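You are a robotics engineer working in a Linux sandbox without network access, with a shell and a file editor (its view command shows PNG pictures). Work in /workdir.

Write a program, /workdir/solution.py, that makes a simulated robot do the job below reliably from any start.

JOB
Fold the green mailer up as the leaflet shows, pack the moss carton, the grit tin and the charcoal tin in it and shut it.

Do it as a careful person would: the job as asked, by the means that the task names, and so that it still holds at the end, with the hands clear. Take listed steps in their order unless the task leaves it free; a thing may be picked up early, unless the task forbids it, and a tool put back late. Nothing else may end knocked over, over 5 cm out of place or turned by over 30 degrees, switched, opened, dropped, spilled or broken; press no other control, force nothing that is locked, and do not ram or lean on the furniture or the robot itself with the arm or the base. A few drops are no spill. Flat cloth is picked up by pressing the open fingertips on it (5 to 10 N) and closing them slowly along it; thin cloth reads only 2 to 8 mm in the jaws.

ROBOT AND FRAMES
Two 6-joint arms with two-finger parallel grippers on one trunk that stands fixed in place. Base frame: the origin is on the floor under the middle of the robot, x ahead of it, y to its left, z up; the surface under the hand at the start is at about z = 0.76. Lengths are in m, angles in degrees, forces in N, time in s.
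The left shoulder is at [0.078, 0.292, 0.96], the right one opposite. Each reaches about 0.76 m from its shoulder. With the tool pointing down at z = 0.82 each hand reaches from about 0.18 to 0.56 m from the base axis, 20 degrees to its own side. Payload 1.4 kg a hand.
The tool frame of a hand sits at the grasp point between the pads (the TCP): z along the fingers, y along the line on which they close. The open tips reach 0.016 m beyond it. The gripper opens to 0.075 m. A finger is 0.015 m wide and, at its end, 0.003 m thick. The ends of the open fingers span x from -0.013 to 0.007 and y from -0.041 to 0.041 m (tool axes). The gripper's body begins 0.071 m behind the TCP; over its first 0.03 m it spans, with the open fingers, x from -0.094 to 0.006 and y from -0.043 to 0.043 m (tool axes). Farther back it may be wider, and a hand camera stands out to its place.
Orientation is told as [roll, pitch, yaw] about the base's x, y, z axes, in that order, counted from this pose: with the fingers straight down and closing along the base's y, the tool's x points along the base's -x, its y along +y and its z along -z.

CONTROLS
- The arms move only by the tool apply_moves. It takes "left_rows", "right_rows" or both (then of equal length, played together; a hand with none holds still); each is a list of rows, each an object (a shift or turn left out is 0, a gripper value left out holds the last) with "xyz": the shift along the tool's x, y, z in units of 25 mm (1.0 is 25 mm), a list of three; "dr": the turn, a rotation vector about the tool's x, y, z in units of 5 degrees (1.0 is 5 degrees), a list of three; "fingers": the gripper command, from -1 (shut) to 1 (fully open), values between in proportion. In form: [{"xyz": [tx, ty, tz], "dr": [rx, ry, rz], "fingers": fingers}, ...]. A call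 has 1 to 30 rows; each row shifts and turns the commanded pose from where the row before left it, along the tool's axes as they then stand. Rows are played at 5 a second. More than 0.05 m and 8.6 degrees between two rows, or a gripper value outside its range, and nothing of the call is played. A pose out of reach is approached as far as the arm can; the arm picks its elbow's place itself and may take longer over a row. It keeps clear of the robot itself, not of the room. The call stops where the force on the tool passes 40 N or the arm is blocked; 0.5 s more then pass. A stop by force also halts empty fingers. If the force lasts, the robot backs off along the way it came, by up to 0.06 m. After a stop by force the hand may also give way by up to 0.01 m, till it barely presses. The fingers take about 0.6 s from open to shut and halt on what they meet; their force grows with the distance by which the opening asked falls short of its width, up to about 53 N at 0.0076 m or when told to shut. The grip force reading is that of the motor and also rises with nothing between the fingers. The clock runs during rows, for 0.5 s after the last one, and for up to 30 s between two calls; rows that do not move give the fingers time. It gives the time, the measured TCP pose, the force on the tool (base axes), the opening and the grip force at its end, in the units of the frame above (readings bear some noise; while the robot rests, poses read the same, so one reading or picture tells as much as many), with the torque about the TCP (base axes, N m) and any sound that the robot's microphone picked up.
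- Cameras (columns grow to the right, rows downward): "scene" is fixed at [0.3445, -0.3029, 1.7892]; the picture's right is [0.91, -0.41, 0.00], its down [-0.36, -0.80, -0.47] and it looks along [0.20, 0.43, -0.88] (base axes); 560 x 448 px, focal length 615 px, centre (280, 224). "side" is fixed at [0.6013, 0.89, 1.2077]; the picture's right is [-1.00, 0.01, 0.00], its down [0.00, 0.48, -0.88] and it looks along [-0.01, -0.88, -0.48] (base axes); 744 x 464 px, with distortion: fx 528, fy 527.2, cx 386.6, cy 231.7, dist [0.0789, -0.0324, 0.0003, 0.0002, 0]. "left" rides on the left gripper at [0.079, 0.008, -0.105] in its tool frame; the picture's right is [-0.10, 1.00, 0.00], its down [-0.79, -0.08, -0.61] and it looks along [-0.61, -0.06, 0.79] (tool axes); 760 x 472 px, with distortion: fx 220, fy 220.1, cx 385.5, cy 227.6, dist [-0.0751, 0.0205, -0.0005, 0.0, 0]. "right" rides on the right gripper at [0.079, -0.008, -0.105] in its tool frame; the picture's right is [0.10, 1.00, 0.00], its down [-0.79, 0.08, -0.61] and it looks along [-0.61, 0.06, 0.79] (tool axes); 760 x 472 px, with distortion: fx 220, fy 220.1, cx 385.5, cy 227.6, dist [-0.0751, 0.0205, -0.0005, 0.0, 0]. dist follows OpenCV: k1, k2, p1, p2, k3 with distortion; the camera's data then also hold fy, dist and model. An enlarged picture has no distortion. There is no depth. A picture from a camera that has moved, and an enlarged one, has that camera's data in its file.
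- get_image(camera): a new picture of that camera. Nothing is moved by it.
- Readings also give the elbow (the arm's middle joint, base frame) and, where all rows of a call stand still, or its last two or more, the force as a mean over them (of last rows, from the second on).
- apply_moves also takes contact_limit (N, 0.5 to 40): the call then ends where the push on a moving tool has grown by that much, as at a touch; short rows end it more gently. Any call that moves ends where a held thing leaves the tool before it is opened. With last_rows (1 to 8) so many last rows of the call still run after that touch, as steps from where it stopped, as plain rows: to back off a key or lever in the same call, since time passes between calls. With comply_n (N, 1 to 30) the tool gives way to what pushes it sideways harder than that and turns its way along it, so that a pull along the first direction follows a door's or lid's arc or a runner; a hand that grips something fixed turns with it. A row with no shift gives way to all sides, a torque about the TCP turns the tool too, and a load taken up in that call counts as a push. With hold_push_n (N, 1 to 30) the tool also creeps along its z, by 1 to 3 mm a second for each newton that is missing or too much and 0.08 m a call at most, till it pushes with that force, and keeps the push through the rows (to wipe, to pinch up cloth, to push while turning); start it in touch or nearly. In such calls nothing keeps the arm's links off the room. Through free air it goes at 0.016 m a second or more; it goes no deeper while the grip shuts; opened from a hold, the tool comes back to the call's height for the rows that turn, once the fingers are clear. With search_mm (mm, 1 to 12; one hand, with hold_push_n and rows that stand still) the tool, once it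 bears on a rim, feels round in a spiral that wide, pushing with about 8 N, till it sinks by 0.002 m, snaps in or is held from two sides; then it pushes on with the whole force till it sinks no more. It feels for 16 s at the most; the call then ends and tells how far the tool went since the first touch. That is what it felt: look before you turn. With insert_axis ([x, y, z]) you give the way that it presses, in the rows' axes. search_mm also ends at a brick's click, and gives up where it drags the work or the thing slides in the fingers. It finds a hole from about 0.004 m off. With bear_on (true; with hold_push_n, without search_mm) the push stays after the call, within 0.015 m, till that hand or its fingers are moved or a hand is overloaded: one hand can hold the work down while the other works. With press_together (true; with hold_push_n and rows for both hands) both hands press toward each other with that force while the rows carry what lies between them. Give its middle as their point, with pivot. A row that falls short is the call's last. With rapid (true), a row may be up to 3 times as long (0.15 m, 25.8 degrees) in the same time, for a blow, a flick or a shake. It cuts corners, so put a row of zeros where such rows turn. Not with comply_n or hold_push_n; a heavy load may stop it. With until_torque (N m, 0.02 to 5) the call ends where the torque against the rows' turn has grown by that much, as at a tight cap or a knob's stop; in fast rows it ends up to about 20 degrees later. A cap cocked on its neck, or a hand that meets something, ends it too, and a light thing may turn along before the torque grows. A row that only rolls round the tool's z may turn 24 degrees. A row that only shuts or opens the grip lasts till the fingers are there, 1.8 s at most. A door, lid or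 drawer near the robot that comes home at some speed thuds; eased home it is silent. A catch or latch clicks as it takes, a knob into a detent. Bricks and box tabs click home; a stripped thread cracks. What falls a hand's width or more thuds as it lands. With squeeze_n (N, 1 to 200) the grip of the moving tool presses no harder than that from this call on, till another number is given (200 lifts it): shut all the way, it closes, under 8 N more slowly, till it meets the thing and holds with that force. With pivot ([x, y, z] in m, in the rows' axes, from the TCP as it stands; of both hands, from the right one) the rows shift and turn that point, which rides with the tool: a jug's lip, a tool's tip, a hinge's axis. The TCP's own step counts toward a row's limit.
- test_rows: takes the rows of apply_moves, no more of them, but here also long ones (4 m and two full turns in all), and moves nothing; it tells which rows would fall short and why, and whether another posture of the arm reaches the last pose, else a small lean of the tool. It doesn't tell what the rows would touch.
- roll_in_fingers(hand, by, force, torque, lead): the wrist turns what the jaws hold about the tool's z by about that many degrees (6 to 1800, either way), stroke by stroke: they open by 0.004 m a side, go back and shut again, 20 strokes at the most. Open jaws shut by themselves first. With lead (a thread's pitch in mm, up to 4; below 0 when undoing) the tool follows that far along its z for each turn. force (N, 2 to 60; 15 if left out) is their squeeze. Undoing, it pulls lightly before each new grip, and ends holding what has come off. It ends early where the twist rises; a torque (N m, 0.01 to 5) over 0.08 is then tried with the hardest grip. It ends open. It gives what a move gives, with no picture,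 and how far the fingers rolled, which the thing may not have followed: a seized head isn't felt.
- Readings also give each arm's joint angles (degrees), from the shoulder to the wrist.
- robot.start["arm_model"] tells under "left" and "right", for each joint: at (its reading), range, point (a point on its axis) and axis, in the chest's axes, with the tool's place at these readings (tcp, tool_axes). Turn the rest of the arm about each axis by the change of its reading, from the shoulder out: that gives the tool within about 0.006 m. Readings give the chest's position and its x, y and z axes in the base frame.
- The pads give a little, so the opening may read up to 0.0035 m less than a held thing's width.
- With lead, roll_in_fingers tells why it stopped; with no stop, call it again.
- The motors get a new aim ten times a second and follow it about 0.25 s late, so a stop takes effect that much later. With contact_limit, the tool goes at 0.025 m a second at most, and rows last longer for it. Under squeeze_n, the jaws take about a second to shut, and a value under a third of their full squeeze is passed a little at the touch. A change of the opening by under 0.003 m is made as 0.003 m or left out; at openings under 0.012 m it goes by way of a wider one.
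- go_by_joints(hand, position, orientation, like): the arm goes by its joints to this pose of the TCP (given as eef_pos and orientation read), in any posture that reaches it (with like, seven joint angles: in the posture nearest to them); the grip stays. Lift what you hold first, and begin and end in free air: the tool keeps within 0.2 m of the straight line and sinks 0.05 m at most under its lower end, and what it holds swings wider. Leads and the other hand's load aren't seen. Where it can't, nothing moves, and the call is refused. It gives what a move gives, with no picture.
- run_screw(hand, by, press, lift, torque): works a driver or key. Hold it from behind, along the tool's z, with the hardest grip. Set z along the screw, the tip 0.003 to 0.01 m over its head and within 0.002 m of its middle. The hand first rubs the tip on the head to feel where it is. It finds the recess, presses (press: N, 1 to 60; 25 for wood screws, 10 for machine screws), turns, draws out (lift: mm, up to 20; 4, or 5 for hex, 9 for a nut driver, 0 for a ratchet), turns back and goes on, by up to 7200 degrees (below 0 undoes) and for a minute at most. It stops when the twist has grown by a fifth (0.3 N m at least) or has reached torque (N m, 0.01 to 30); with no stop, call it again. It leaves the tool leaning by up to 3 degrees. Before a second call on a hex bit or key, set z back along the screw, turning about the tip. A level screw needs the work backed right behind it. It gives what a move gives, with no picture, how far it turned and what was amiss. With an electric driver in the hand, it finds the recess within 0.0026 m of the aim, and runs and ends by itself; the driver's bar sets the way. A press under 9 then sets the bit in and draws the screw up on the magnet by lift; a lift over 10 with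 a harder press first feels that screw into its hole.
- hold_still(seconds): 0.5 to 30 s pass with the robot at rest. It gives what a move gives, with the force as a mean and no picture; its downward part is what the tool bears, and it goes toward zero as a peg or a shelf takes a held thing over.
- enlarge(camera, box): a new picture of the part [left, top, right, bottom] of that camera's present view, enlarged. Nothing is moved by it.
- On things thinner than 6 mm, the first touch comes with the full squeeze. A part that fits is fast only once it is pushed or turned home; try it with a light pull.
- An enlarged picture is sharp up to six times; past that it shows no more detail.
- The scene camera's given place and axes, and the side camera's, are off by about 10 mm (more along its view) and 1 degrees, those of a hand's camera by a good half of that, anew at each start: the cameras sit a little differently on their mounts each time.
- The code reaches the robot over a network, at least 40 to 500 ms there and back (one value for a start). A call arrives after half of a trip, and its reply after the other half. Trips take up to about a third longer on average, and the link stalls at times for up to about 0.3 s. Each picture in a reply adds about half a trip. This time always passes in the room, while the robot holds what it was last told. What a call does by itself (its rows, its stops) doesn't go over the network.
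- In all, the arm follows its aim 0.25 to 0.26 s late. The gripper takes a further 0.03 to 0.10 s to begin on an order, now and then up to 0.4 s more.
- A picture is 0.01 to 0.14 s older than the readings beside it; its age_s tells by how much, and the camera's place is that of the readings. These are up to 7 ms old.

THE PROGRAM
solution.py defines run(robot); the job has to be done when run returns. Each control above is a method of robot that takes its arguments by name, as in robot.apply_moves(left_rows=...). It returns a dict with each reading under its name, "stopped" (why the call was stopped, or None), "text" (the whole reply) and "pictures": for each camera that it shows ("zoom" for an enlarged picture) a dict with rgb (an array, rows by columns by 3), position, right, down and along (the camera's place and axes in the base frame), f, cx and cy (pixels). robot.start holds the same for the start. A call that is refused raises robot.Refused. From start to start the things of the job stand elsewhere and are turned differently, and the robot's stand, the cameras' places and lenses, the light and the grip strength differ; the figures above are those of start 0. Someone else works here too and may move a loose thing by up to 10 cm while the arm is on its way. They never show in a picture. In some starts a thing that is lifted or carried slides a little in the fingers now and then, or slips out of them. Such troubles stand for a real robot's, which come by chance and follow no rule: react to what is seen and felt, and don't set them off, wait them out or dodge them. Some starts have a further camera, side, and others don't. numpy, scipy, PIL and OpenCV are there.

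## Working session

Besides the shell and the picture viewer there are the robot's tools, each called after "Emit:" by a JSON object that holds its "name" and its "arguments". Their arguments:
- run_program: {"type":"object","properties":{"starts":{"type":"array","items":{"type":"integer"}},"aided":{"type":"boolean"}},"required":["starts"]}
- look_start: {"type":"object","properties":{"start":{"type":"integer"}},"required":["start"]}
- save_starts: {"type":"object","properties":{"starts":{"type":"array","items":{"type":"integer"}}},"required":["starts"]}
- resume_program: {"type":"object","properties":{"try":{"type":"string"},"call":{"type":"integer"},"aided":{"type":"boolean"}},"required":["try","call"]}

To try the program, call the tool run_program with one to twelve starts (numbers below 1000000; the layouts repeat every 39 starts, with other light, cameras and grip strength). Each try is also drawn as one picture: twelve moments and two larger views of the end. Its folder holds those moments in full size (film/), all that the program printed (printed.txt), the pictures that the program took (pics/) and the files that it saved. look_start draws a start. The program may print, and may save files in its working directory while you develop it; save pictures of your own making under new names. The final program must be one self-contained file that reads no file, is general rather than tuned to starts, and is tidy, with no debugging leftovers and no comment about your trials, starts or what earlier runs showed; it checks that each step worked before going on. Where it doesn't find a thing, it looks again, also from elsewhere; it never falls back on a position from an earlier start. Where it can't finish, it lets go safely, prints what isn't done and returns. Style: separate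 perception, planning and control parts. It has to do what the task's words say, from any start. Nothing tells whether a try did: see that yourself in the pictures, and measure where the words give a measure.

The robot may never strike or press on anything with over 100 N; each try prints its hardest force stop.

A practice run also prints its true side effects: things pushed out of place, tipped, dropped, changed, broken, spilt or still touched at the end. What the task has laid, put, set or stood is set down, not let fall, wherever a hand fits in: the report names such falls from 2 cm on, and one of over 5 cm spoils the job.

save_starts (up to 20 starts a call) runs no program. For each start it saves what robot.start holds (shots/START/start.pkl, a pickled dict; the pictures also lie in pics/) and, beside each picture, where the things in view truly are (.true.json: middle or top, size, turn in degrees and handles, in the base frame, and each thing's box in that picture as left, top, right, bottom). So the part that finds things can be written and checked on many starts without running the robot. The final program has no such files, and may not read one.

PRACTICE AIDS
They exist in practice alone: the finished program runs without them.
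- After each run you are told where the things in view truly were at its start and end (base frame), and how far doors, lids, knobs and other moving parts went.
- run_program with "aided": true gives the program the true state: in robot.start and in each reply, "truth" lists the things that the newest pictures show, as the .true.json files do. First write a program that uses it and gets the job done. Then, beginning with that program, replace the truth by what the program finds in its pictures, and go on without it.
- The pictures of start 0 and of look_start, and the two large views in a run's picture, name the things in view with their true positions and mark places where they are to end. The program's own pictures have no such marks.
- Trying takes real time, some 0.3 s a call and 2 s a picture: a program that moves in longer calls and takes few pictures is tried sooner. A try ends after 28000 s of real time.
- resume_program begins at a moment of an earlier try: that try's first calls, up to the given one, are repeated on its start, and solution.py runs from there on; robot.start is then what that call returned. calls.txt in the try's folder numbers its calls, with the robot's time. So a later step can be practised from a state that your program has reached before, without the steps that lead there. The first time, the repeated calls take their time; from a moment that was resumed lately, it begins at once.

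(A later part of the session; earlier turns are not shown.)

```bash
cd /workdir; sed -n 1,400p src/c_plan.py
```

```text
# ======================================================================================
# Planning
# ======================================================================================

class Block:
    """A box that the arms keep a distance from."""

    def __init__(self, low, high, distance, pose=np.eye(4)):
        self.low, self.high, self.distance, self.pose = np.array(low), np.array(high), distance, pose

    def gaps(self, points):
        local = (points - self.pose[:3, 3]) @ self.pose[:3, :3]
        beyond = np.maximum(self.low - local, local - self.high)
        return norm(np.maximum(beyond, 0)) + np.minimum(beyond.max(-1), 0) - self.distance


BEAM = Block([-0.2, -0.43, 0.83], [0.185, 0.43, 0.893], 0.008)
WORK_PLACES = [(0, 0, 0), (-12, 0, 0), (12, 0.02, 0), (0, 0, 0.05), (0, -0.03, 0)]  # turn and shift


class Room:
    """The table's edges, the tray and the goods, and the blocks that stand for what is around them."""

    def __init__(self, front, left):
        self.front, self.left, self.tray = front, left, None
        self.goods, self.contents = {}, {}  # poses outside the mailer, and poses in its frame
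        self.table = Block([front - 0.02, -2, 0], [2, 2, TABLE], 0)
        self.around = [BEAM, Block([-1, left + 0.01, 0], [2, 2, 0.93], 0.008),
                       Block([-1, -2, 0], [2, left - TABLE_WIDTH - 0.02, 0.9], 0.008),
                       Block([0, -2, -1], [2, 2, 0.32], 0, frame(turn(Y, 28), [front + 0.505, 0, TABLE]))]

    @property
    def on_tray(self):
        return [] if self.tray is None else [Block([*-TRAY, 0], [*TRAY, 0.01], 0.001, self.tray)]

    def note(self, name, pose, mailer):
        """Keep a good's pose; None if it is in a hand."""
        self.goods.pop(name, None)
        self.contents.pop(name, None)
        if pose is not None and PANELS['floor'].outside(carry(inverse(mailer.pose), pose[:3, 3])) < -0.012:
            self.contents[name] = inverse(mailer.pose) @ pose
        elif pose is not None:
            self.goods[name] = pose

    def poses(self, mailer):
        return self.goods | {name: mailer.pose @ pose for name, pose in self.contents.items()}

    def blocks(self, poses):
        """The blocks that stand for goods, by name."""
        return {name: Block(np.multiply(GOODS[name], [-0.5, -0.5, 0]), np.multiply(GOODS[name], [0.5, 0.5, 1]),
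                            0.002, pose) for name, pose in poses.items()}

    def grid(self, cell, margin=0.005):
        """Places along x and along y that cover the table up to the leaflet."""
        return (np.arange(self.front + margin, self.front + 0.51 - margin, cell),
                np.arange(self.left - TABLE_WIDTH + margin, self.left - margin, cell))

    def settled(self, pose, mailer):
        """A good's pose at the height of what it stands on: the mailer's floor, the tray or the table."""
        place, height = pose[:3, 3], 0
        if PANELS['floor'].outside(carry(inverse(mailer.pose), place)) < 0:
            height = CARD
        elif self.tray is None or (abs(carry(inverse(self.tray), place)[:2]) < TRAY).all():
            height = TRAY_FLOOR
        return frame(pose[:3, :3], [*place[:2], TABLE + height])

    def free_spots(self, name, mailer):
        """Poses in which a good can stand on the tray or on the bare table, the nearest first."""
        start = self.poses(mailer)[name]
        others = [block for other, block in self.blocks(self.goods).items() if other != name]
        places = sorted(itertools.product(*self.grid(0.05)), key=lambda place: norm(place - start[:2, 3]))
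        for place, yaw in itertools.product([start[:2, 3], *places], (20, -10, 50, -40, 80, -70)):
            pose = self.settled(on_table(*place, yaw), mailer)
            outline = footprint(name, pose)
            rim = (abs(carry(inverse(self.tray), outline)[:, :2]) - TRAY).max(1)
            if ((rim.max() < -0.01 or rim.min() > 0.025) and place[0] > max(self.front + 0.08, 0.33)
                    and place[1] > self.left - TABLE_WIDTH + 0.07
                    and norm(EDGES.placed(mailer, Z)[0] - pose[:3, 3]).min() > 0.1
                    and all(block.gaps(outline).min() > 0.012 for block in others)):
                yield pose

    def clearance(self, mailer):
        """The least room between the mailer and the tray or the goods."""
        outline = EDGES.placed(mailer, Z)[0]
        blocks = [*self.on_tray, *self.blocks(self.goods).values()]
        return min((block.gaps(outline).min() for block in blocks), default=1)

    def prying_place(self, blank):
        """The shift to the nearest place for the blank at which the fingers get at its front edge."""
        def flaw(shift):
            moved = blank.moved(frame(place=shift) @ blank.pose)
            edge = min(moved.at(-120.7, v)[0] for v in (-40, 40))
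            reach = EDGES.placed(moved, Z)[0].max(0)
            spare = min(self.clearance(moved), self.front + 0.525 - reach[0], self.left + 0.01 - reach[1])
            return (norm(shift) + 20 * (max(max(0.29, self.front) - edge, 0) + max(0.004 - spare, 0))
                    + 4 * max(moved.pose[0, 3] - 0.42, 0))

        return min((mm(x, y, 0) for x in range(-100, 170, 10) for y in (0, -30, 30, 60, -60, 90)), key=flaw)

    def work_place(self, mailer, yaw, variant):
        """A pose that suits both hands: close to the tray and well on the table."""
        turned, ahead, aside = WORK_PLACES[variant % len(WORK_PLACES)]
        x = np.clip(0.41 + ahead, self.front + 0.075, self.front + 0.22 + ahead / 2)
        poses = [on_table(x, y + aside, yaw + turned) for y in np.arange(0.4, min(self.left - 0.485, 0.02), -0.005)]
        clear = [self.clearance(mailer.moved(frame(place=-aside * Y) @ pose)) > 0.022 for pose in poses]
        return poses[max(np.argmin(clear + [False]) - 1, 0)]


def lean(pitch, roll, spin):
    """A tool orientation that points forward by pitch and to the left by roll."""
    return turn(Y, -np.asarray(pitch)) @ turn(X, roll) @ turn(Z, spin) @ Arm.DOWN


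def around(best, reach, step=10):
    """Values near a preferred one, each with its cost."""
    return [(best + k * step, (k * step / 30) ** 2) for k in range(-(reach // step), reach // step + 1)]


def either(*values):
    return [(value, 0) for value in values]


def postures(pose, pitches, rolls, spins):
    """Tool orientations in a frame and their costs, from choices of pitch, roll and spin."""
    choices = np.array(list(itertools.product(pitches, rolls, spins)))
    return pose[:3, :3] @ lean(*choices[..., 0].T), choices[..., 1].sum(1)


def any_posture():
    """Tool orientations that lean any way, and their costs."""
    choices = [(tilt, heading, spin) for tilt in (0, 15, 30, 40, 50, 60)
               for heading in range(0, 360, {0: 360, 15: 45}.get(tilt, 20)) for spin in range(-150, 151, 30)]
    tilt, heading, spin = np.array(choices, float).T
    return turn(Z, heading) @ lean(tilt, 0, spin - heading), (tilt / 45) ** 2 + (spin / 150) ** 2


ANY_POSTURE = any_posture()


class Way:
    """A waypoint of the fingers, and the mailer as it stands when they are there.

    push is the force to exert; touch names the panels that the fingers may meet; facing is the
    direction in which the place lies from the shut tips; swing turns the tool with its work;
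    point is the part of the tool that is meant; checks is how often its arrival there is measured
    and corrected, and dwell how long it then stays.
    """

    def __init__(self, place, mailer, opening=0., push=np.zeros(3), touch=(), facing=np.zeros(3),
                 swing=np.eye(3), spin=0., point=TIP, speed=0.08, checks=0, dwell=0.):
        self.place, self.mailer, self.opening, self.push = place, mailer, opening, push
        self.touch, self.facing, self.swing, self.point = touch, facing, swing, point
        self.spin, self.speed, self.checks, self.dwell = spin, speed, checks, dwell

    def but(self, **changes):
        return Way(**vars(self) | changes)

    def poses(self, rotations):
        rotations = self.swing @ rotations @ turn(Z, -self.spin)
        bulk = abs(self.facing @ rotations) @ mm(6, 2.5, 0)
        return frame(rotations, self.place - bulk[..., None] * self.facing - rotations @ self.point)


class Stroke:
    """Waypoints of one hand with the tool orientation that was chosen for them."""

    def __init__(self, hand, ways, rotation, margin=0., cost=0.):
        self.hand, self.ways, self.rotation, self.margin, self.cost = hand, ways, rotation, margin, cost
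        self.score = min(margin, 0.008) - 0.002 * cost
        self.poses = np.array([way.poses(rotation) for way in ways])

    def part(self, start, end=None):
        return Stroke(self.hand, self.ways[start:end], self.rotation, self.margin, self.cost)

    def but(self, **changes):
        return Stroke(self.hand, [way.but(**changes) for way in self.ways], self.rotation, self.margin, self.cost)

    def along(self, *ways):
        """Other waypoints for the same hand in the same orientation."""
        return Stroke(self.hand, list(ways), self.rotation)

    def moved(self, move):
        return self.along(*(way.but(place=carry(move, way.place), swing=move[:3, :3] @ way.swing,
                                    mailer=way.mailer.moved(move @ way.mailer.pose)) for way in self.ways))


def ranked(strokes):
    if not strokes:
        raise NoWay('no hand gets at the place')
    return sorted(strokes, key=lambda stroke: -stroke.score)


def first_of(plan, choices):
    """The result of planning for the first choice that allows it."""
    for choice in choices:
        with contextlib.suppress(NoWay):
            return plan(choice)
    raise NoWay('no hand gets at the place')


def matching(picks, puts):
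    """The best pair of strokes that hold a good in the same way."""
    pairs = [(pick, puts[grasp]) for grasp, pick in picks.items() if grasp in puts]
    if not pairs:
        raise NoWay('no grasp suits both places')
    return max(pairs, key=lambda pair: pair[0].score + pair[1].score)


def sphere_gaps(centres, radii, others, other_radii):
    """The least gap from each of several sets of spheres to another set."""
    squares = (centres ** 2).sum(-1)[..., None] + (others ** 2).sum(-1) - 2 * centres @ others.T
    return (np.sqrt(np.maximum(squares, 0)) - radii[:, None] - other_radii).min((-1, -2))


class Planner:
    """Chooses orientations and paths that are within reach and clear of everything."""

    APART = 0.028
    LAG = 0.128  # how far the motors' aim may lie from the tool before the arm counts as blocked
    TOLERANCE = np.array([[0.003], [0.009]])

    def __init__(self, arms, room):
        self.arms, self.room = arms, room
        self.random = np.random.default_rng(0)
        depth = TIP[2] - gripper_balls(0)[:, 2]
        self.keep = np.full(len(arms['left'].balls(Arm.DRAWN_AT, 0)[1]), 0.015)
        self.keep[:GRIPPER] = np.minimum(0.08 * depth - 0.001, 0.008)

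    def margins(self, hand, joints, opening, mailer, other, touch=(), keep=None):
        """How much more room than needed the arm has at several postures: from the rest, from the card."""
        centres, radii = self.arms[hand].balls(joints, opening)
        needed = radii + (self.keep if keep is None else keep)
        gaps = np.min([block.gaps(centres) for block in self.room.around], 0)
        near = np.min([block.gaps(centres) for block in [self.room.table] + self.room.on_tray], 0)
        first = FINGERS if 'table' in touch else 0
        gaps[:, first:] = np.minimum(gaps, near)[:, first:]
        for name, block in self.room.blocks(self.room.poses(mailer)).items():
            first = FINGERS if name in touch else 0
            gaps[:, first:] = np.minimum(gaps[:, first:], block.gaps(centres[:, first:]))
        card = np.full(len(joints), np.inf)
        for name, pose in mailer.frames.items():
            part = slice(FINGERS if name in touch else 0, -8)
            local = (centres[:, part] - pose[:3, 3]) @ pose[:3, :3]
            gap = np.hypot(np.maximum(PANELS[name].outside(local), 0), local[..., 2]) - CARD / 2
            card = np.minimum(card, (gap - needed[part]).min(1))
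        itself = (norm(centres[:, -12:] - centres[:, GRIPPER - 1, None]) - radii[-12:]).min(1) - 0.04
        least = np.minimum((gaps - needed).min(1), itself)
        if other is not None:
            least = np.minimum(least, sphere_gaps(centres, radii, *other) - self.APART)
        return np.array([least, card])

    def swept(self, stroke):
        """The spheres that an arm fills in the course of a stroke."""
        arm = self.arms[stroke.hand]
        parts = [arm.balls(arm.joints_at(pose), way.opening) for pose, way in zip(stroke.poses, stroke.ways)]
        return tuple(np.concatenate(part) for part in zip(*parts))

    def strokes(self, hand, ways, choices, other=None):
        """All orientations in which a hand can follow waypoints, the best one first."""
        arm, (rotations, costs) = self.arms[hand], choices
        margins = np.full((2, len(costs)), np.inf)
        for way in ways:
            poses = way.poses(rotations)
            aims = arm.motor_aim(poses, way.push, way.point)
            leeway = np.minimum(arm.leeway(aims), arm.leeway(arm.joints_at(poses)))
            lag = np.nan_to_num(norm((arm.forward(aims) - arm.forward(arm.motor_aim(poses)))[..., :3, 3]))
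            margins[0] = np.min([margins[0], leeway / 1000 - 0.005, (self.LAG - lag) / 3], 0)
        for way in [ways[-1], *ways[:-1]]:
            alive = (margins > -self.TOLERANCE).all(0)
            if alive.any():
                joints = arm.joints_at(way.poses(rotations[alive]))
                margins[:, alive] = np.minimum(margins[:, alive], self.margins(
                    hand, joints, way.opening, way.mailer, other, way.touch))
        alive, margins = (margins > -self.TOLERANCE).all(0), margins.min(0)
        best = np.argsort(0.002 * costs - np.minimum(margins, 0.008))
        best = best[alive[best]][:60]
        return [Stroke(hand, ways, rotations[i], margins[i], costs[i]) for i in best]

    def team(self, holds, *tasks):
        """The best stroke to hold with, and for each task the best stroke that is clear of it."""
        def thinned(strokes, count):
            return [(s, self.swept(Stroke(s.hand, s.ways[::-2], s.rotation) if len(s.ways) > 5 else s))
                    for s in strokes[:count // 2] + strokes[count // 2::max(1, 2 * len(strokes) // count)]]

        tasks = [thinned(strokes, 24) for strokes in tasks]
        best, best_score = None, -np.inf
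        for hold, held in thinned(holds, 60):
            if hold.score + sum(task[0][0].score for task in tasks) <= best_score:
                break
            team, score = [hold], hold.score
            for task in tasks:
                pick, pick_score = None, -np.inf
                for work, balls in task:
                    if work.score > pick_score:
                        spare = sphere_gaps(*balls, *held) - self.APART
                        if spare > 0 and work.score + min(spare - 0.015, 0) / 2 > pick_score:
                            pick, pick_score = work, work.score + min(spare - 0.015, 0) / 2
                team, score = team + [pick], score + pick_score
            if score > best_score:
                best, best_score = team, score
        if best is None:
            raise NoWay('the hands would be in the way of each other')
        return best

    def path(self, hand, start, goal, opening, mailer, other, load=0.):
        """Closely spaced joint angles that lead from one posture to another, or None."""
        arm = self.arms[hand]
        ends = np.array([start, goal])
        poses = arm.base @ arm.forward(ends)
        keep = np.maximum(self.keep + 0.008, 0.014)
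        keep[:2] += load
        allowed = np.minimum(self.margins(hand, ends, opening, mailer, other, keep=keep), 0)[:, None] - 0.002

        def clear(joints):
            tips = carry(arm.base @ arm.forward(joints), TIP)
            bound = (allowed + 0.15 * norm(tips[:, None] - carry(poses, TIP))).min(2)
            return (self.margins(hand, joints, opening, mailer, other, keep=keep) >= np.minimum(bound, 0)).all(0)

        def travel(joints, others):
            return norm(arm.balls(joints, 0)[0][..., ::9, :] - arm.balls(others, 0)[0][..., ::9, :]).max(-1)

        def leg(a, b, spacing):
            return np.linspace(a, b, int(travel(a, b) / spacing) + 2)

        if clear(leg(start, goal, 0.008)).all():
            return leg(start, goal, 0.02)
        for count, scatter in ((40, 1), (120, 1.5), (240, 2.5)):
            nodes = self.stopovers(arm, ends, poses, count, scatter)
            nodes = np.vstack([ends, nodes[clear(nodes)]])
            marks = arm.balls(nodes, 0)[0][:, ::9]
            lengths = norm(marks[:, None] - marks).max(-1) + 0.03
            checked = set()
            for _ in range(6 * count):
                before = dijkstra(lengths, indices=1, return_predecessors=True)[1]
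                if before[0] < 0:
                    break
                route = [0]
                while route[-1] != 1:
                    route.append(before[route[-1]])
                for i, j in zip(route, route[1:]):
                    if (i, j) not in checked and not clear(leg(nodes[i], nodes[j], 0.008)).all():
                        lengths[i, j] = lengths[j, i] = np.inf
                        break
                    checked.add((i, j))
                else:
                    return np.vstack([leg(nodes[i], nodes[j], 0.02) for i, j in zip(route, route[1:])])
        return None

    def survey_poses(self, hand, blank, seat, other, count=6):
        """Poses like those of the work, as unlike as can be, from which a hand sees the blank."""
        arm, draw = self.arms[hand], lambda low, high: self.random.uniform(low, high, 600)
        rotations = lean(draw(-15, 40), -arm.side * draw(-10, 55), draw(-100, 100))
        tips = np.c_[draw(0.32, 0.55), blank.pose[1, 3] + draw(-0.14, 0.14), TABLE + draw(0.07, 0.15)]
        poses = frame(rotations, tips - rotations @ TIP)
        poses = poses[arm.leeway(arm.solve(poses)) > 10]
        poses = poses[self.margins(hand, arm.solve(poses), WIDE, blank, other).min(0) > 0.03]
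        rays = unit(carry(inverse(poses @ seat)[:, None], carry(blank.pose, EDGES.points[EDGES.cut][::6])))
        seen = ((abs(rays[..., 0]) < 1.5 * rays[..., 2]) & (abs(rays[..., 1]) < 0.95 * rays[..., 2])).mean(1)
        poses = poses[np.argsort(-seen)[:max(count, len(poses) // 2)]]
        joints = arm.solve(poses) * [1.5, 1, 1, 1, 1, 0.5]
        chosen = [0]
        while len(chosen) < count:
            chosen.append(norm(joints[:, None] - joints[chosen]).min(1).argmax())
        return poses[sorted(chosen, key=lambda i: joints[i, 5])]

    def stopovers(self, arm, ends, poses, count, scatter):
        """Postures to pass through: drawn back from either end, or raised between them."""
        drawn = [frame(place=distance * way) @ pose for pose in poses
                 for way in (Z, -pose[:3, 2], unit(Z - pose[:3, 2]), unit(Z - X), unit(Z + arm.side * Y))
                 for distance in (0.03, 0.06, 0.1, 0.16, 0.22)]
        shares = np.clip(self.random.uniform(-0.3, 1.3, (count, 1)), 0, 1)
        joints = ends[0] + shares * (ends[1] - ends[0])
        joints[:, 3:] += self.random.normal(0, 10 * scatter, (count, 3))
        shifts = self.random.normal([-0.02, 0.03 * arm.side, 0.08], 0.04 * scatter, (count, 3))
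        nodes = arm.joints_at(np.vstack([drawn, frame(place=shifts) @ arm.base @ arm.forward(joints)]))
        return nodes[arm.leeway(nodes) > 3]


CREASE = 0.9  # N m that one metre of fresh crease takes before it gives
HOLD = 0.032
GENTLE = 0.022  # m/s at which a tip may meet the table
STAGES = 4  # waypoints of a slide


def springs_to(peak):
    """The angle at which a crease comes to rest after it was bent to another."""
    return 0.62 * peak - 9


def resistance(name, radius, start, angle):
    """The force, at a distance from a crease that rests at one angle, that holds it at another."""
    share = np.clip((angle - start) / max(20, 1.5 * start), 0, 1 - max(angle, 0) / 400)
    return share * CREASE * np.ptp(PANELS[name].outline @ PANELS[name].axis) / radius


def press_ways(mailer, spot, force, later=(), opening=0.):
    """Come down on a flat panel and press on it, clear of the mailer's later states too."""
    place, down, touch = mailer.at(*spot, 3), -Z * (opening == 0), ['floor', 'left outer', 'right outer', 'table']
```

```bash
cd /workdir; sed -n 400,740p src/c_plan.py
```

```text
    place, down, touch = mailer.at(*spot, 3), -Z * (opening == 0), ['floor', 'left outer', 'right outer', 'table']
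    landed = Way(place, mailer, opening, -2 * Z, touch, down, speed=GENTLE)
    return [Way(place + 0.025 * Z, mailer, opening), landed.but(place=place + 0.005 * Z, push=0 * Z, speed=0.06), landed,
            *(landed.but(mailer=state, push=-force * Z, speed=0.06) for state in (mailer, *later))]


def drag_ways(mailer, shift):
    """Press on the flat blank and slide it along, against its friction on the table."""
    ways = press_ways(mailer, (0, 0), 10)
    start, moved = ways[-1], mailer.moved(frame(place=shift) @ mailer.pose)
    pull = start.but(push=start.push + 5 * unit(shift), speed=0.08)
    end = start.but(place=start.place + shift, mailer=moved, speed=0.08)
    return [*ways, pull, end.but(push=pull.push, checks=3), end, Way(end.place + 0.02 * Z, moved)]


def front_grip_ways(mailer, v, angles=()):
    """Come down over the front wall, grip it and turn it to the given angles."""
    def way(angle, slant=0., height=36, opening=0.):
        turned = mailer.folded({'front': angle})
        return Way(turned.at(-56.5 - height, v, 0, 'front'), turned, opening, touch=['front'],
                   swing=turn(mailer.along(Y), angle + slant - 90))

    start = mailer.angles['front']
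    slant = np.clip(80 - start, 0, 8)
    over = way(start, slant, 64, HOLD)
    return [over.but(place=over.place + 0.022 * Z, touch=()), way(start, slant, 36, HOLD), way(start + slant),
            *map(way, angles)]


def side_grip_ways(mailer, hand, u):
    """Come down over a finished side wall and grip it."""
    touch = side_parts(hand)
    return [Way(mailer.at(u, SIDE[hand] * 89.9, z), mailer, opening, touch=touch * (z < 70))
            for z, opening in ((82, 0.04), (32, 0.04), (32, 0))]


def ear_grip_ways(mailer, hand):
    """Come down over a back ear, grip it, and stand the back wall upright by it."""
    ear = f'{hand} back ear'
    upright = mailer.folded({'back': 93, ear: 88})

    def way(share, height=35, opening=0.):
        state = mailer.folded({name: mailer.angles[name] + share * (upright.angles[name] - mailer.angles[name])
                               for name in ('back', ear)})
        return Way(state.at(56.5 + height, SIDE[hand] * 124, 0, ear), state, opening, touch=[ear] * (height < 70),
                   swing=state.frames[ear][:3, :3] @ upright.frames[ear][:3, :3].T, speed=0.06)

    return [way(0, 84, HOLD), way(0, 35, HOLD), way(0), way(0.5), way(1)]


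def carried(way, move):
    """The waypoint of a gripping hand after it has moved the mailer."""
    return Way(carry(move, way.place), way.mailer.moved(move @ way.mailer.pose), touch=way.touch,
               swing=move[:3, :3] @ way.swing)


def carrying(ways, moves):
    """The waypoints of a grip and of moves made with it; the end of a slide is checked."""
    return ways + [carried(ways[-1], move).but(checks=3 * (index == STAGES - 1)) for index, move in enumerate(moves)]


def slide(start, goal):
    """The moves that lead the mailer in stages from one pose to another."""
    return [blend(start, goal, share) @ inverse(start) for share in np.linspace(0, 1, STAGES + 1)[1:]]


def rolled(mailer, hand, angle, pivot):
    """The move that raises one side of the mailer."""
    return hinge(mailer.at(0, -SIDE[hand] * pivot), mailer.along(X), SIDE[hand] * angle)


def fold_ways(mailer, name, spot, goal, touch=(), sag=0., dwell=0.5):
    """Push a panel round its crease with the shut tips, hold it there, and let it spring back.

    Where the fingers' flanks may touch the panels, the tips pass lower by up to sag.
    """
    panel, start = PANELS[name], mailer.angles[name]
    radius = norm(np.cross(mm(*spot, 0) - panel.point, panel.axis))
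    rest = max(start, springs_to(min(goal, 150)))

    def way(angle, standoff=0., loaded_from=start):
        state = mailer.folded({name: angle})
        facing = state.frames[name][:3, 2]
        place = state.at(*spot, panel=name) - facing * (CARD / 2 + standoff) - sag * cosd(min(angle, 90)) * Z
        flank = [name] if standoff == 0 and goal - angle > 45 else []
        return Way(place, state, push=resistance(name, radius, loaded_from, angle) * facing,
                   touch=[*touch, *flank], facing=facing)

    angles = np.linspace(start, goal, int((goal - start) / 20) + 2)
    return [way(start, 0.02 + sag), *map(way, angles[:-1]), way(goal).but(checks=4, dwell=dwell),
            way((goal + rest) / 2, 0, rest), way(rest, 0, rest), way(rest, 0.014 + sag, rest)]


def lever_ways(mailer, v, finger):
    """Stand one finger on the floor, pinch the front wall's edge with the other, and tip the hand."""
    far = TIP - finger * 0.035 * Y

    def way(angle, height=0, force=0, reach=0, opening=WIDE, speed=0.05):
        swing = turn(mailer.along(Y), angle)
        return Way(mailer.at(-51.5, v, 3 + height) - swing @ mailer.along(mm(reach, 0, 0)),
                   mailer.folded({'front': angle}), opening, -force * Z, ['floor', 'front', 'table'],
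                   swing=swing, point=far + finger * mm(0, reach, 0), speed=speed)

    return [way(0, 25), way(0, 5), way(0, 0, 5, 36, speed=GENTLE), way(0, 0, 21, 14), way(0, 0, 25, 10, 0),
            *(way(a, 0, 24, -min(a, 14), 0, 0.03) for a in (4, 10, 16, 22, 27)),
            way(27, 0, 20), way(27), way(27, 30).but(mailer=mailer.folded({'front': 8}))]


def wedge_ways(mailer, v, finger, goal=132):
    """Raise the front wall from under its edge on the slanted inner face of an open finger."""
    opening, start = 0.055, max(mailer.angles['front'], 0)
    depth = 9 if start < 3 else np.clip(64 * sind(start) - 2, 5, 12)

    def way(angle, force=0., back=0., lower=depth, speed=0.05):
        out, up = mailer.along([-cosd(angle), 0, sind(angle)]), mailer.along([sind(angle), 0, cosd(angle)])
        on_edge = 0.0642 * out + mailer.along(mm(0.3 * lower, 0, -lower))
        on_face = 0.053 * out - CARD / 2 * up + mailer.along(mm(0, 0, 1.5))
        place = mailer.at(-56.5, v, 0) + on_edge + np.clip((angle - 50) / 30, 0, 1) * (on_face - on_edge)
        grip = 2.8 / np.tan(np.radians(min(22 + angle, 90))) * (back == 0)
        return Way(place - mailer.along(mm(back, 0, 0)), mailer.folded({'front': angle}), opening,
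                   force * up - grip * out, ['front', 'left front ear', 'right front ear', 'table'],
                   point=TIP + finger * opening / 2 * Y, speed=speed)

    rest = springs_to(goal)
    angles = [start, start + 4, *np.linspace(start + 12, goal, 8)]
    ways = [way(a, resistance('front', 0.055, start, a)).but(checks=int(a > 30)) for a in angles]
    return [way(start, 0, 12, depth - 22), way(start, 0, 12, speed=GENTLE).but(checks=1), *ways[:-1],
            ways[-1].but(checks=4, dwell=1), way((goal + rest) / 2, 0.7), way(rest, 0, 16)]


def heave_ways(mailer, lifted, hand, u):
    """Slip the shut tips under the lifted side of the mailer, and swing its outer wall up on them."""
    side = SIDE[hand]
    touch = side_parts(hand)

    def way(v, z, angle, force):
        state = mailer.folded({touch[0]: angle})
        return Way(mailer.at(u, side * v, z), state, push=force * state.frames[touch[0]][:3, 2], touch=touch)

    return [way(245, 15, 0, 0).but(mailer=lifted), way(200, 9, 0, 0).but(mailer=lifted),
            way(186, 18, 30, 1), way(168, 34, 40, 1.3), way(146, 50, 50, 1.6), way(122, 56, 66, 2),
            way(106, 56, 82, 2), way(95, 54, 92, 2), way(115, 56, 72, 0.7), way(145, 52, 50, 0),
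            way(175, 55, 48, 0)]


def lid_way(mailer, angle, start=0., out=0):
    """The open left hand astride the lid's far corner, its lower finger bearing the back wall."""
    opening, force = 0.05, resistance('back', 0.184, start, angle)
    state = mailer.folded({'back': angle, 'lid': max(mailer.angles['lid'], 12 * force)})
    place = state.at(240, 50 + out, -1.5 - 20 * max(cosd(angle), 0), 'tuck')
    place[2] = max(place[2], TABLE + 0.009)
    return Way(place, state, opening, force * state.frames['lid'][:3, 2], ['lid', 'tuck'],
               spin=-min(angle, 95) * 0.9, point=TIP + opening / 2 * Y)


def lift_ways(mailer):
    """Raise the back wall by the lid for the first time, and set it back to where it rests."""
    return [*(lid_way(mailer, angle, out=-4) for angle in (10, 24, 38, 52, 66, 82)),
            lid_way(mailer, 28, 28, -4), lid_way(mailer, 28, 28, 50)]


def swing_ways(mailer, peak):
    """Take the lid's corner from the side and swing the back wall well past upright."""
    start, rest = mailer.angles['back'], springs_to(peak) - 6
    angles = np.linspace(start, peak, 7)
    return [lid_way(mailer, start, start, 50), *(lid_way(mailer, angle, min(start, 30)) for angle in angles[:-1]),
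            lid_way(mailer, peak, 30).but(checks=4, dwell=8), *(lid_way(mailer, angle, rest) for angle in (110, 88)),
            *(lid_way(mailer, rest, rest, out) for out in (0, 50))]


def ear_ways(mailer, name):
    """Turn an ear in; a back ear takes its wall along as it goes."""
    hand, end, _ = name.split()
    ways = fold_ways(mailer, name, (80 if end == 'back' else -82, SIDE[hand] * 128), 142)
    if end == 'back':
        ways[2:-3] = [way.but(mailer=way.mailer.folded({'back': 92}), touch=[name]) for way in ways[2:-3]]
    return ways


def side_parts(hand):
    return [f'{hand} {part}' for part in ('outer', 'top', 'inner', 'front ear', 'back ear')]


def roll_over_ways(mailer, hand, u=20):
    """Turn an inner wall over with one finger while the other keeps the outer wall up, then pinch.

    The finger keeps away from the upper crease: bent too far, it sets the tabs on the floor.
    """
    side, touch = SIDE[hand], side_parts(hand)
    outer, top, inner = walls = touch[:3]
    start, bent = mailer.angles[outer], mailer.angles[top] + mailer.angles[inner]

    def way(place, state, force):
        rim = side * carry(inverse(mailer.pose), state.at(u, side * 158.3, 0, outer))[1]
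        opening = np.clip(max(rim, 0.0933) + 0.0057 - side * carry(inverse(mailer.pose), place)[1], 0.026, WIDE)
        return Way(place, state, opening, force * state.frames[inner][:3, 2], touch,
                   swing=turn(mailer.along(X), -side * np.interp(state.angles[inner], [50, 80], [10, 3])),
                   point=TIP - side * opening / 2 * Y, speed=0.05)

    def stand(angle, standoff=0):
        state = mailer.folded({outer: angle})
        if start + bent > 105:
            return way(state.at(u, side * 197, -1.5 - 1.5 * standoff, inner), state, 0)
        return way(state.at(u, side * 227.6, 0, inner) + mailer.along(mm(0, side * (3 + standoff), -18)), state, 0)

    def bend(first, second, radius):
        state = mailer.folded({outer: 90, top: first, inner: second} | ({'back': 91} if first > 55 else {}))
        return way(state.at(u, side * (165.2 + radius), -1.5, inner), state, min(first / 20, 1) * 120 / (radius + 6))

    bends = [(4, 4, 30), (20, 15, 30), (38, 28, 31), (52, 42, 32), (58, 56, 36), (62, 72, 42), (64, 86, 48), (66, 98, 50)]
    done = sum(first + second < bent - 10 for first, second, _ in bends[:4])
    rolled = mailer.folded(dict.fromkeys(walls, 90) | {'back': 91})
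    return [stand(start, 16), *map(stand, np.linspace(start, max(start, 76), 3)),
            *(bend(*bends[max(index, done)]) for index in range(len(bends))),
            Way(mailer.at(u, side * 89.9, 16), rolled, 0, touch=touch, speed=0.03)]


GRASP_TILTS = np.array([-30, -20, -10, 0, 10, 20, 25, 30, 35, 40, 45.])
GRASPS = lean(GRASP_TILTS, 0, 0), ((GRASP_TILTS - 30) / 30) ** 2
GRASP_HEIGHT = mm(0, 0, 7)
BERTHS = {'moss carton': (4, -34, -34), 'grit tin': (4, 27, 1), 'charcoal tin': (10, 54, 44)}  # u, v lowered, v final


def above(way, rise, **changes):
    return way.but(place=way.place + rise * Z, **changes)


def pick_ways(mailer, name, pose, roll=0):
    """Come down round a good and lift it; the tool's orientation counts from the good's frame."""
    width = GOODS[name][1]
    down = Way(carry(pose, GRASP_HEIGHT + mm(0, 0, abs(roll) / 4)), mailer, min(width + 0.02, WIDE),
               touch=[name, 'table', 'floor'], swing=pose[:3, :3] @ turn(X, roll), speed=0.04)
    if PANELS['floor'].outside(carry(inverse(mailer.pose), pose[:3, 3])) < 0:
        down = down.but(opening=width + 0.01, touch=[*down.touch, *GOODS])
        return [above(down, 0.07), down, above(down, 0.075, opening=width, speed=0.08)]
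    return [above(down, 0.045), down, above(down, 0.05, opening=width, speed=0.08)]


def put_ways(lowered, final, height):
    """Lower a held good from a height, slide it to its place, set it down and leave it."""
    loose = final.but(opening=final.opening + 0.005)
    return [above(lowered, height, touch=['lid', 'tuck']), above(lowered, 0.03, speed=0.08), above(lowered, 0.003),
            above(final, 0.003), final.but(push=-1.5 * Z, speed=GENTLE), loose,
            above(loose, 0.025), above(loose, height + 0.005, speed=0.1)]


def stow_ways(mailer, name, heading):
    """Put a good in its berth; it comes down a little to the side and pushes the earlier ones along."""
    u, *vs = BERTHS[name]
    lowered, final = (Way(mailer.at(u, v, 3) + GRASP_HEIGHT, mailer, GOODS[name][1], speed=speed,
                          touch=['floor', 'lid', 'tuck', 'table', *GOODS], swing=mailer.pose[:3, :3] @ turn(Z, heading))
                      for v, speed in zip(vs, (0.05, 0.03)))
    return put_ways(lowered, final, 0.075)


def set_down_ways(mailer, name, pose):
    way = pick_ways(mailer, name, pose)[1].but(opening=GOODS[name][1])
    return put_ways(way, way, 0.05)


def in_berth(name, pose):
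    """Whether a good, at a pose in the mailer's frame, leaves room for the others, the wings and the tuck flap."""
    u, v, _ = pose[:3, 3] * 1000
    low, high = {'moss carton': (-64, -20), 'grit tin': (-18, 14), 'charcoal tin': (28, 64)}[name]
    askew = 0 if name in ROUND else abs(wrap(yaw_of(pose), 180))
    return low < v < high and 500 * GOODS[name][0] - 54 < u < 35 and askew < 28


def twist_ways(mailer, v, give, peak):
    """Grip the tuck flap at its edge and turn the hand about its crease, while the lid gives way."""
    start, rest = mailer.angles['tuck'], springs_to(peak)

    def way(angle, opening=0., out=0.):
        share = np.clip((angle - rest) / (peak - rest), 0, 1)
        state = mailer.folded({'tuck': angle, 'lid': mailer.angles['lid'] - give * share})
        pull = (resistance('tuck', 0.109, start, angle) + give * share / 14) * state.frames['lid'][:3, 2]
        return Way(state.at(264, v, 0, 'tuck'), state, opening, -pull, touch=['tuck'] * (out == 0),
                   swing=state.frames['tuck'][:3, :3] @ upright.T, point=TIP + out * Z)

    upright = mailer.pose[:3, :3] @ turn(Y, -90)
    loose = way(rest).but(push=0 * Z)
    return [way(start, HOLD, 0.05), way(start, HOLD), *map(way, np.linspace(start, peak, 7)),
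            way((peak + rest) / 2).but(push=0 * Z), loose, loose.but(opening=0.02),
            loose.but(opening=0.02, point=TIP + 0.05 * Z)]


def curl_ways(mailer, hand, finger, peak):
    """Sweep a wing round with the nearer finger, and pinch it toward the lid that the other backs."""
    name, side, radius = f'{hand} wing', SIDE[hand], 42
    start, ahead = mailer.angles[name], mailer.frames['lid'][:3, 2]

    def way(angle, standoff=0., opening=None, load=1):
        state = mailer.folded({name: angle})
        facing = state.frames[name][:3, 2]
        place = state.at(184, side * (83 + radius), -1.5 - standoff, name) - 0.003 * max(cosd(angle), 0) * ahead
        backed = (place - mailer.at(184, 0, -1.5, 'lid')) @ ahead
        opening = opening or (backed + np.interp(angle, [90, 140], [0.008, 0]) if angle > 90 else 0.05)
        force = load * resistance(name, radius / 1000, start, angle) * (facing - min(facing @ ahead, 0) * ahead)
        return Way(place, state, opening, force, [name, 'lid'] * (standoff == 0),
                   point=TIP + finger * opening / 2 * Y, speed=0.06)

    pinch = way(peak)
    loose = Way(pinch.place + (0.066 - pinch.opening) * ahead, mailer.folded({name: 92}), 0.072,
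                touch=[name, 'lid'], point=TIP + finger * 0.036 * Y)
    return [way(start, 16), *map(way, np.linspace(start, peak, 9)[:-1]), pinch, loose,
            loose.but(place=loose.place + mailer.along(mm(0, side * 70, 0)), touch=())]


def shut_ways(mailer, finger, v):
    """Take the roof that lid and tuck make between the fingers, lead the tuck in, and press."""
    start, rest = mailer.angles['lid'], mailer.angles['tuck']
    touch = ['lid', 'tuck']

    def roof(lid, tuck, pitch, reach, force=0.):
        state = mailer.folded({'lid': lid, 'tuck': tuck})
        swing = turn(mailer.along(Y), -pitch)
        near, across = state.at(230.5 + reach, v, -1.5, 'tuck'), swing @ mailer.along(X)
        normal = state.frames['lid'][:3, 2]
        opening = (state.at(230.5, v, -1.5, 'lid') - near) @ normal / (across @ normal)
        opening = max(opening + 0.003, 0.047) if lid < 20 else opening
        return Way(near, state, opening, force * (normal * (lid > 20) - Z), touch,
                   swing=swing, point=TIP + finger * opening / 2 * Y, speed=0.04)

    def press(lid, force, rise=0.):
        state = mailer.folded({'lid': lid, 'tuck': np.interp(lid, [62, 90], [105, 91])})
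        return Way(state.at(192, v, -1.5, 'lid') + rise * Z, state, 0.062, -force * Z, touch,
                   swing=turn(mailer.along(Y), np.interp(lid, [62, 90], [-12, 2])),
                   point=TIP - finger * 0.031 * Y, speed=0.03)

    home = [press(90, 5), press(90, 14), press(90, 0), press(90, 0, 0.04)]
    if start > 62:
        return [press(start, 0, 0.03), press(start, 1), *home]
    leading = [(24, 106, -2, 40, 1.5), (40, 108, 8, 38, 1), (52, 111, 16, 36, 1), (62, 111, 20, 34, 1)]
    pitch = np.interp(start, [15, 62], [-4, 20])
    first = roof(start, rest, pitch, 42)
    return [above(first, 0.03, touch=()), first,
            *(roof(start, max(rest, tuck), pitch, 42, force) for tuck, force in ((72, 1), (90, 2.2))),
            roof(start + 6, 104, pitch - 2, 42, 2.5), *(roof(*stage) for stage in leading if stage[0] > start + 6),
            press(68, 2), press(80, 3), *home]
```

```bash
cd /workdir; cat src/a_geo.py
```

```text
"""Fold the green mailer, pack the three goods in it and shut it.

Parts: geometry and models, perception, planning, control, and the job itself.
Lengths are in metres and angles in degrees. The mailer's own frame has its origin under the
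middle of its floor, with u (x) toward the lid, v (y) to the left and z up.
"""
import collections
import contextlib
import functools
import itertools
import re

import cv2
import numpy as np
from scipy.optimize import least_squares
from scipy.sparse.csgraph import dijkstra

# ======================================================================================
# Geometry and models
# ======================================================================================

SIDE = {'left': 1, 'right': -1}
OTHER = {'left': 'right', 'right': 'left'}
X, Y, Z = np.eye(3)
TABLE = 0.72
TABLE_WIDTH = 0.92
TRAY = np.array([0.13, 0.0575])
TRAY_FLOOR = 0.006
GOODS = {'moss carton': (0.072, 0.046, 0.020), 'grit tin': (0.062, 0.042, 0.019),
         'charcoal tin': (0.051, 0.051, 0.021)}
ROUND = ['charcoal tin']
TRAY_SLOTS = {'grit tin': -0.082, 'moss carton': 0., 'charcoal tin': 0.082}


class Trouble(Exception):
    """A step could not be done."""


class NoWay(Trouble):
    """No move could be planned for a step."""


class Moved(Trouble):
    """A thing is no longer where a move was planned for it."""


def mm(*values):
    return np.array(values, float) / 1000


def norm(v):
    return np.linalg.norm(v, axis=-1)


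def limited(v, length):
    return unit(v) * min(norm(v), length)


def unit(v):
    v = np.asarray(v, float)
    return v / np.maximum(norm(v), 1e-12)[..., None]


def sind(angle):
    return np.sin(np.radians(angle))


def cosd(angle):
    return np.cos(np.radians(angle))


def turn(axis, angle):
    """Rotation matrices about one axis, for an angle or an array of angles."""
    cross = np.cross(np.eye(3), unit(axis))
    angle = np.asarray(angle, float)[..., None, None]
    return np.eye(3) + sind(angle) * cross + (1 - cosd(angle)) * (cross @ cross)


def frame(rotation=np.eye(3), place=np.zeros(3)):
    rotation, place = np.asarray(rotation), np.asarray(place)
    pose = np.zeros(np.broadcast_shapes(rotation.shape[:-2], place.shape[:-1]) + (4, 4))
    pose[..., :3, :3], pose[..., :3, 3], pose[..., 3, 3] = rotation, place, 1
    return pose


def rotate(rotation, vector):
    return (rotation[..., :3, :3] @ np.asarray(vector, float)[..., None])[..., 0]


def carry(pose, point):
    return rotate(pose, point) + pose[..., :3, 3]


def inverse(pose):
    back = np.swapaxes(pose[..., :3, :3], -1, -2)
    return frame(back, -rotate(back, pose[..., :3, 3]))


def hinge(point, axis, angle):
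    """The motion that turns about a line."""
    rotation = turn(axis, angle)
    return frame(rotation, point - rotate(rotation, point))


def motion(shift_and_turn):
    """A pose from a shift and a rotation vector in degrees."""
    spin = np.asarray(shift_and_turn[3:], float)
    return frame(cv2.Rodrigues(np.radians(spin))[0], shift_and_turn[:3])


def difference(start, end):
    """The shift and rotation vector that lead from one pose to another, in the first's axes."""
    step = inverse(start) @ end
    return np.r_[step[:3, 3], np.degrees(cv2.Rodrigues(step[:3, :3].copy())[0].ravel())]


def blend(start, end, share):
    return start @ motion(difference(start, end) * share)


def on_table(x, y, yaw):
    return frame(turn(Z, yaw), [x, y, TABLE])


def yaw_of(pose):
    return np.degrees(np.arctan2(pose[1, 0], pose[0, 0]))


def wrap(angle, period=360):
    return (angle + period / 2) % period - period / 2


def beads(start, end, radius, count):
    """A row of spheres (x, y, z, radius) in metres, from millimetres."""
    return np.c_[np.linspace(start, end, count), np.full(count, radius)] / 1000


TIP = mm(0, 0, 16)
PALM = mm(6, 0, -63)
WIDE = 0.075
FINGER_BALLS = np.array([
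    (-4, 1.5, 14.5, 1.7), (4, 1.5, 14.5, 1.7), (4, 2, 6, 2.3), (-4, 2, 6, 2.3), (-12, 2, 6, 2.3),
    (3, 3, -4, 3.3), (-8, 3, -4, 3.3), (-19, 3, -4, 3.3), (1, 4, -16, 5), (-13, 4, -16, 5),
    (-27, 4, -16, 5), (-1, 6, -30, 7.5), (-19, 6, -30, 7.5), (-37, 6, -30, 7.5), (-3, 10, -45, 10),
    (-20, 10, -45, 10), (-37, 10, -45, 10), (-54, 10, -47, 10), (-4, 12, -59, 11),
    (-24, 12, -59, 11), (-44, 12, -59, 11), (-65, 12, -58, 11), (-85, 12, -61, 10)]) / 1000
HAND_BALLS = np.vstack([
    *[beads([-82, y, -74], [-7, y, -74], 16, 4) for y in (-27, 0, 27)],
    beads([-44, 0, -140], [-44, 0, -95], 30, 3), beads([-83, 0, -97], [-83, 0, -97], 17, 1),
    beads([-10, 0, -122], [60, 0, -122], 9, 6), beads([85, 0, -121], [85, 0, -121], 21, 1)])
FINGERS = 2 * len(FINGER_BALLS)
GRIPPER = FINGERS + len(HAND_BALLS)


def gripper_balls(opening):
    """Spheres that fill the gripper, in the tool frame; the fingers come first."""
    finger = FINGER_BALLS + [0, opening / 2, 0, 0]
    return np.vstack([finger, finger * [1, -1, 1, 1], HAND_BALLS])


class Arm:
    """Kinematics of one arm, with the errors of its readings once they are measured."""

    LOW = np.array([-148, -88, 2, -88, 2, -118.])
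    HIGH = np.array([173, 118, 175, 88, 178, 118.])
    DRAWN_AT = np.array([0, 0, 90, 90, 90, 0.])
    DOWN = np.diag([-1., 1, -1])
    STIFFNESS = np.radians([80, 80, 80, 10, 10, 10])  # N m per degree, seen by the readings
    SAG = np.array([0.06, 0.06, 0.08, 0.3, 0.3, 0.3])  # degrees per N m, not seen by them
    FRICTION = np.array([0.1, 0.3, 0.15, 0.15, 0.18, 0.2])  # degrees by which joints stick
    MASSES = ((1, mm(80, 0, 1100), 1.4), (2, mm(200, 0, 1284), 1.0), (3, mm(360, 0, 1250), 0.47),
              (4, mm(325, 0, 1200), 0.4), (5, mm(315, 0, 1120), 0.7))
    LINK_BALLS = (
        (4, beads([325, 0, 1210], [325, 0, 1190], 32, 2)),
        (3, np.r_[beads([360, 0, 1275], [375, 0, 1240], 32, 2),
                  beads([375, 0, 1210], [400, 0, 1210], 38, 2)]),
        (2, np.r_[beads([325, -12, 1284], [325, 12, 1284], 36, 2),
                  beads([290, 0, 1284], [160, 0, 1284], 36, 4),
                  beads([120, 0, 1280], [80, 0, 1224], 45, 2)]),
        (1, beads([80, 0, 1224], [80, 0, 1066], 42, 4)))

    def __init__(self, hand):
        self.side = side = SIDE[hand]
        self.across = mm(0, 300 * side, 0)
        self.pivots = self.across + mm([60, 0, 919], [80, 0, 960], [80, 0, 1224], [325, 0, 1284],
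                                       [325, 0, 1210], [325, 0, 1210])
        self.axes = np.array([-side * Z, Y, Y, Y, side * X, side * Z])
        self.flange = frame(self.DOWN, self.across + mm(281, 0, 1043.7))
        self.offsets = np.zeros(6)
        self.base = np.eye(4)
        self.mount = None

    def links(self, joints):
        poses, pose = [], np.eye(4)
        for i in range(6):
            pose = pose @ hinge(self.pivots[i], self.axes[i], joints[..., i] - self.DRAWN_AT[i])
            poses.append(pose)
        return np.stack(poses, -3)

    def forward(self, joints):
        return self.links(joints)[..., 5, :, :] @ self.flange

    def solve(self, pose):
        """Joint angles of the ideal arm for tool poses; NaN where they are out of reach."""
        wrist = carry(pose, mm(-44, 0, -166.3)) - self.across - mm(60, 0, 960)
        heading = np.degrees(np.arctan2(wrist[..., 1], wrist[..., 0]))
        rotation = turn(Z, -heading) @ pose[..., :3, :3]
        pitch = np.degrees(np.arctan2(-rotation[..., 0, 2], -rotation[..., 2, 2]))
        roll = np.degrees(np.arcsin(np.clip(rotation[..., 1, 2], -1, 1)))
        rest = turn(X, -roll) @ turn(Y, -pitch) @ rotation @ self.DOWN
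        spin = np.degrees(np.arctan2(rest[..., 1, 0], rest[..., 0, 0]))
        out = norm(wrist[..., :2]) - 0.02 + 0.074 * sind(pitch)
        up = wrist[..., 2] + 0.074 * cosd(pitch)
        upper, fore = 0.264, np.hypot(0.245, 0.06)
        cosine = (out ** 2 + up ** 2 - upper ** 2 - fore ** 2) / (2 * upper * fore)
        bend = np.arccos(np.where(abs(cosine) <= 1, cosine, np.nan))
        shoulder = np.degrees(np.arctan2(out, up)
                              - np.arctan2(fore * np.sin(bend), upper + fore * np.cos(bend)))
        elbow = np.degrees(bend + np.arctan2(0.06, 0.245))
        return np.stack([-self.side * heading, shoulder, elbow, 180 + pitch - shoulder - elbow,
                         90 + self.side * roll, self.side * spin], -1)

    def torques(self, joints, force=np.zeros(3), point=TIP):
        """Joint torques of the arm's weight, and of a force on a point of the tool."""
        links = self.links(joints)
        pivots, axes = carry(links, self.pivots), rotate(links, self.axes)

        def moments(place, load):
            return (np.cross(place[..., None, :] - pivots, load[..., None, :]) * axes).sum(-1)

        weight = sum(moments(carry(links[..., i, :, :], centre + self.across), -9.81 * mass * Z)
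                     * (np.arange(6) <= i) for i, centre, mass in self.MASSES)
        return weight, moments(carry(links[..., 5, :, :] @ self.flange, point), np.asarray(force))

    def true_joints(self, read_pose, force=np.zeros(3)):
        joints = self.solve(read_pose)
        return joints + self.offsets + self.SAG * sum(self.torques(joints, force))

    def true_pose(self, read_pose, force=np.zeros(3)):
        return self.base @ self.forward(self.true_joints(read_pose, force))

    def joints_at(self, pose):
        return self.solve(inverse(self.base) @ pose)

    def motor_aim(self, pose, push=np.zeros(3), point=TIP):
        """The motors' aim that rests the tool at a true pose while it pushes with a force."""
        joints = self.joints_at(pose)
        weight, load = self.torques(joints, push, point)
        return joints - self.offsets - self.SAG * (weight - load) + load / self.STIFFNESS

    def aim_behind(self, read_pose, force, moment):
        """The motors' aim, from a resting pose and the load that their torques stand for."""
        joints = self.solve(read_pose)
        torques = self.torques(joints, force, np.zeros(3))[1] + rotate(self.links(joints), self.axes) @ moment
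        return self.forward(joints - torques / self.STIFFNESS)

    def exerted(self, aim, joints, point=TIP):
        """The force with which a point of the tool pushes, by how far the joints trail their aim."""
        levers = np.stack([self.torques(joints, axis, point)[1] for axis in np.eye(3)], 1)
        return np.linalg.lstsq(levers / (self.STIFFNESS * self.FRICTION)[:, None],
                               (aim - joints) / self.FRICTION, rcond=None)[0]

    def leeway(self, aim):
        """Degrees left to the nearest joint limit or to the stretched elbow."""
        room = np.minimum(aim - self.LOW, self.HIGH - aim).min(-1)
        return np.nan_to_num(np.minimum(room, (aim[..., 2] - 20) / 2), nan=-90)

    def balls(self, joints, opening):
        """Centres and radii of the spheres that fill gripper and arm."""
        links = self.base @ self.links(joints)
        parts = [(links[..., 5, :, :] @ self.flange, gripper_balls(opening))]
        parts += [(links[..., i, :, :], balls + [*self.across, 0]) for i, balls in self.LINK_BALLS]
        centres = [balls[:, :3] @ np.swapaxes(pose[..., :3, :3], -1, -2) + pose[..., None, :3, 3]
                   for pose, balls in parts]
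        return np.concatenate(centres, -2), np.concatenate([balls[:, 3] for _, balls in parts])


CARD = 0.003


class Panel:
    """A flat piece of the mailer: its parent, hinge and outline as they lie in the blank."""

    def __init__(self, parent, point, axis, outline):
        self.parent = parent
        self.point, self.axis = mm(*point, 0), np.array([*axis, 0.])
        self.outline = np.c_[mm(*outline), np.zeros(len(outline))]
        self.normals = np.cross(unit(np.roll(self.outline, -1, 0) - self.outline), Z)
        self.reach = (self.outline * self.normals).sum(1)

    def outside(self, points):
        """How far points, given in the panel's frame, lie beyond its outline."""
        return (points @ self.normals.T - self.reach).max(-1)


def mailer_panels():
    def band(u0, u1, v):
        return [(u0, -v), (u1, -v), (u1, v), (u0, v)]

    def strip(v0, v1, u0, u1):
        return [(-u0, v0), (u0, v0), (u1, v1), (-u1, v1)]

    tuck = [(230.5, 77.5), (268, 77.5), (278, 74.5), (285, 67.5), (288, 58)]
    ear = [(60, 90), (118.8, 90), (117.2, 117), (103.6, 142.5), (63.5, 142.5), (60, 139)]
    wing = [(123.5, 83), (223, 83), (203.5, 137.7), (169, 137.7), (152.5, 126.3), (137.5, 113),
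            (127.5, 98)]
    panels = {
        'floor': Panel(None, (0, 0), (1, 0), band(-56.5, 56.5, 93.3)),
        'front': Panel('floor', (-56.5, 0), (0, 1), band(-120.7, -56.5, 90)),
        'back': Panel('floor', (56.5, 0), (0, -1), band(56.5, 121.5, 90)),
        'lid': Panel('back', (121.5, 0), (0, -1), band(121.5, 230.5, 83)),
        'tuck': Panel('lid', (230.5, 0), (0, -1), [(u, -v) for u, v in tuck] + tuck[::-1])}
    paired = {
        'front ear': ('front', 90, [(-u, v) for u, v in ear[::-1]]),
        'back ear': ('back', 90, ear),
        'outer': ('floor', 93.3, strip(93.3, 158.3, 57.5, 57.5)),
        'top': ('outer', 158.3, strip(158.3, 165.2, 54, 54)),
        'inner': ('top', 165.2, strip(165.2, 227.6, 54, 50.6)),
        'wing': ('lid', 83, wing)}
    for hand, side in SIDE.items():
        for name, (parent, v, outline) in paired.items():
            panels[f'{hand} {name}'] = Panel(
                f'{hand} {parent}' if parent in paired else parent, (0, side * v), (side, 0),
                [(u, side * w) for u, w in outline[::side]])
    return panels


PANELS = mailer_panels()


class Mailer:
    """The mailer's pose and the angles of its creases (0 is flat)."""

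    def __init__(self, pose, angles=None):
        self.pose = pose
        self.angles = dict.fromkeys(list(PANELS)[1:], 0.) | (angles or {})
        self.frames = {'floor': pose @ frame(place=CARD / 2 * Z)}
        for name, angle in self.angles.items():
            panel = PANELS[name]
            self.frames[name] = self.frames[panel.parent] @ hinge(panel.point, panel.axis, angle)

    def folded(self, angles):
        return Mailer(self.pose, self.angles | angles)

    def moved(self, pose):
        return Mailer(pose, self.angles)

    def at(self, u, v, z=0, panel=None):
        """A place in millimetres of the mailer's frame, or of a panel as it lay in the blank."""
        return carry(self.frames[panel] if panel else self.pose, mm(u, v, z))

    def along(self, direction):
        return rotate(self.pose, direction)

    def distance(self, pose):
        """How far the floor's corners lie from where they would lie in another pose."""
        corners = PANELS['floor'].outline
        return norm(carry(self.pose, corners) - carry(pose, corners)).max()
```

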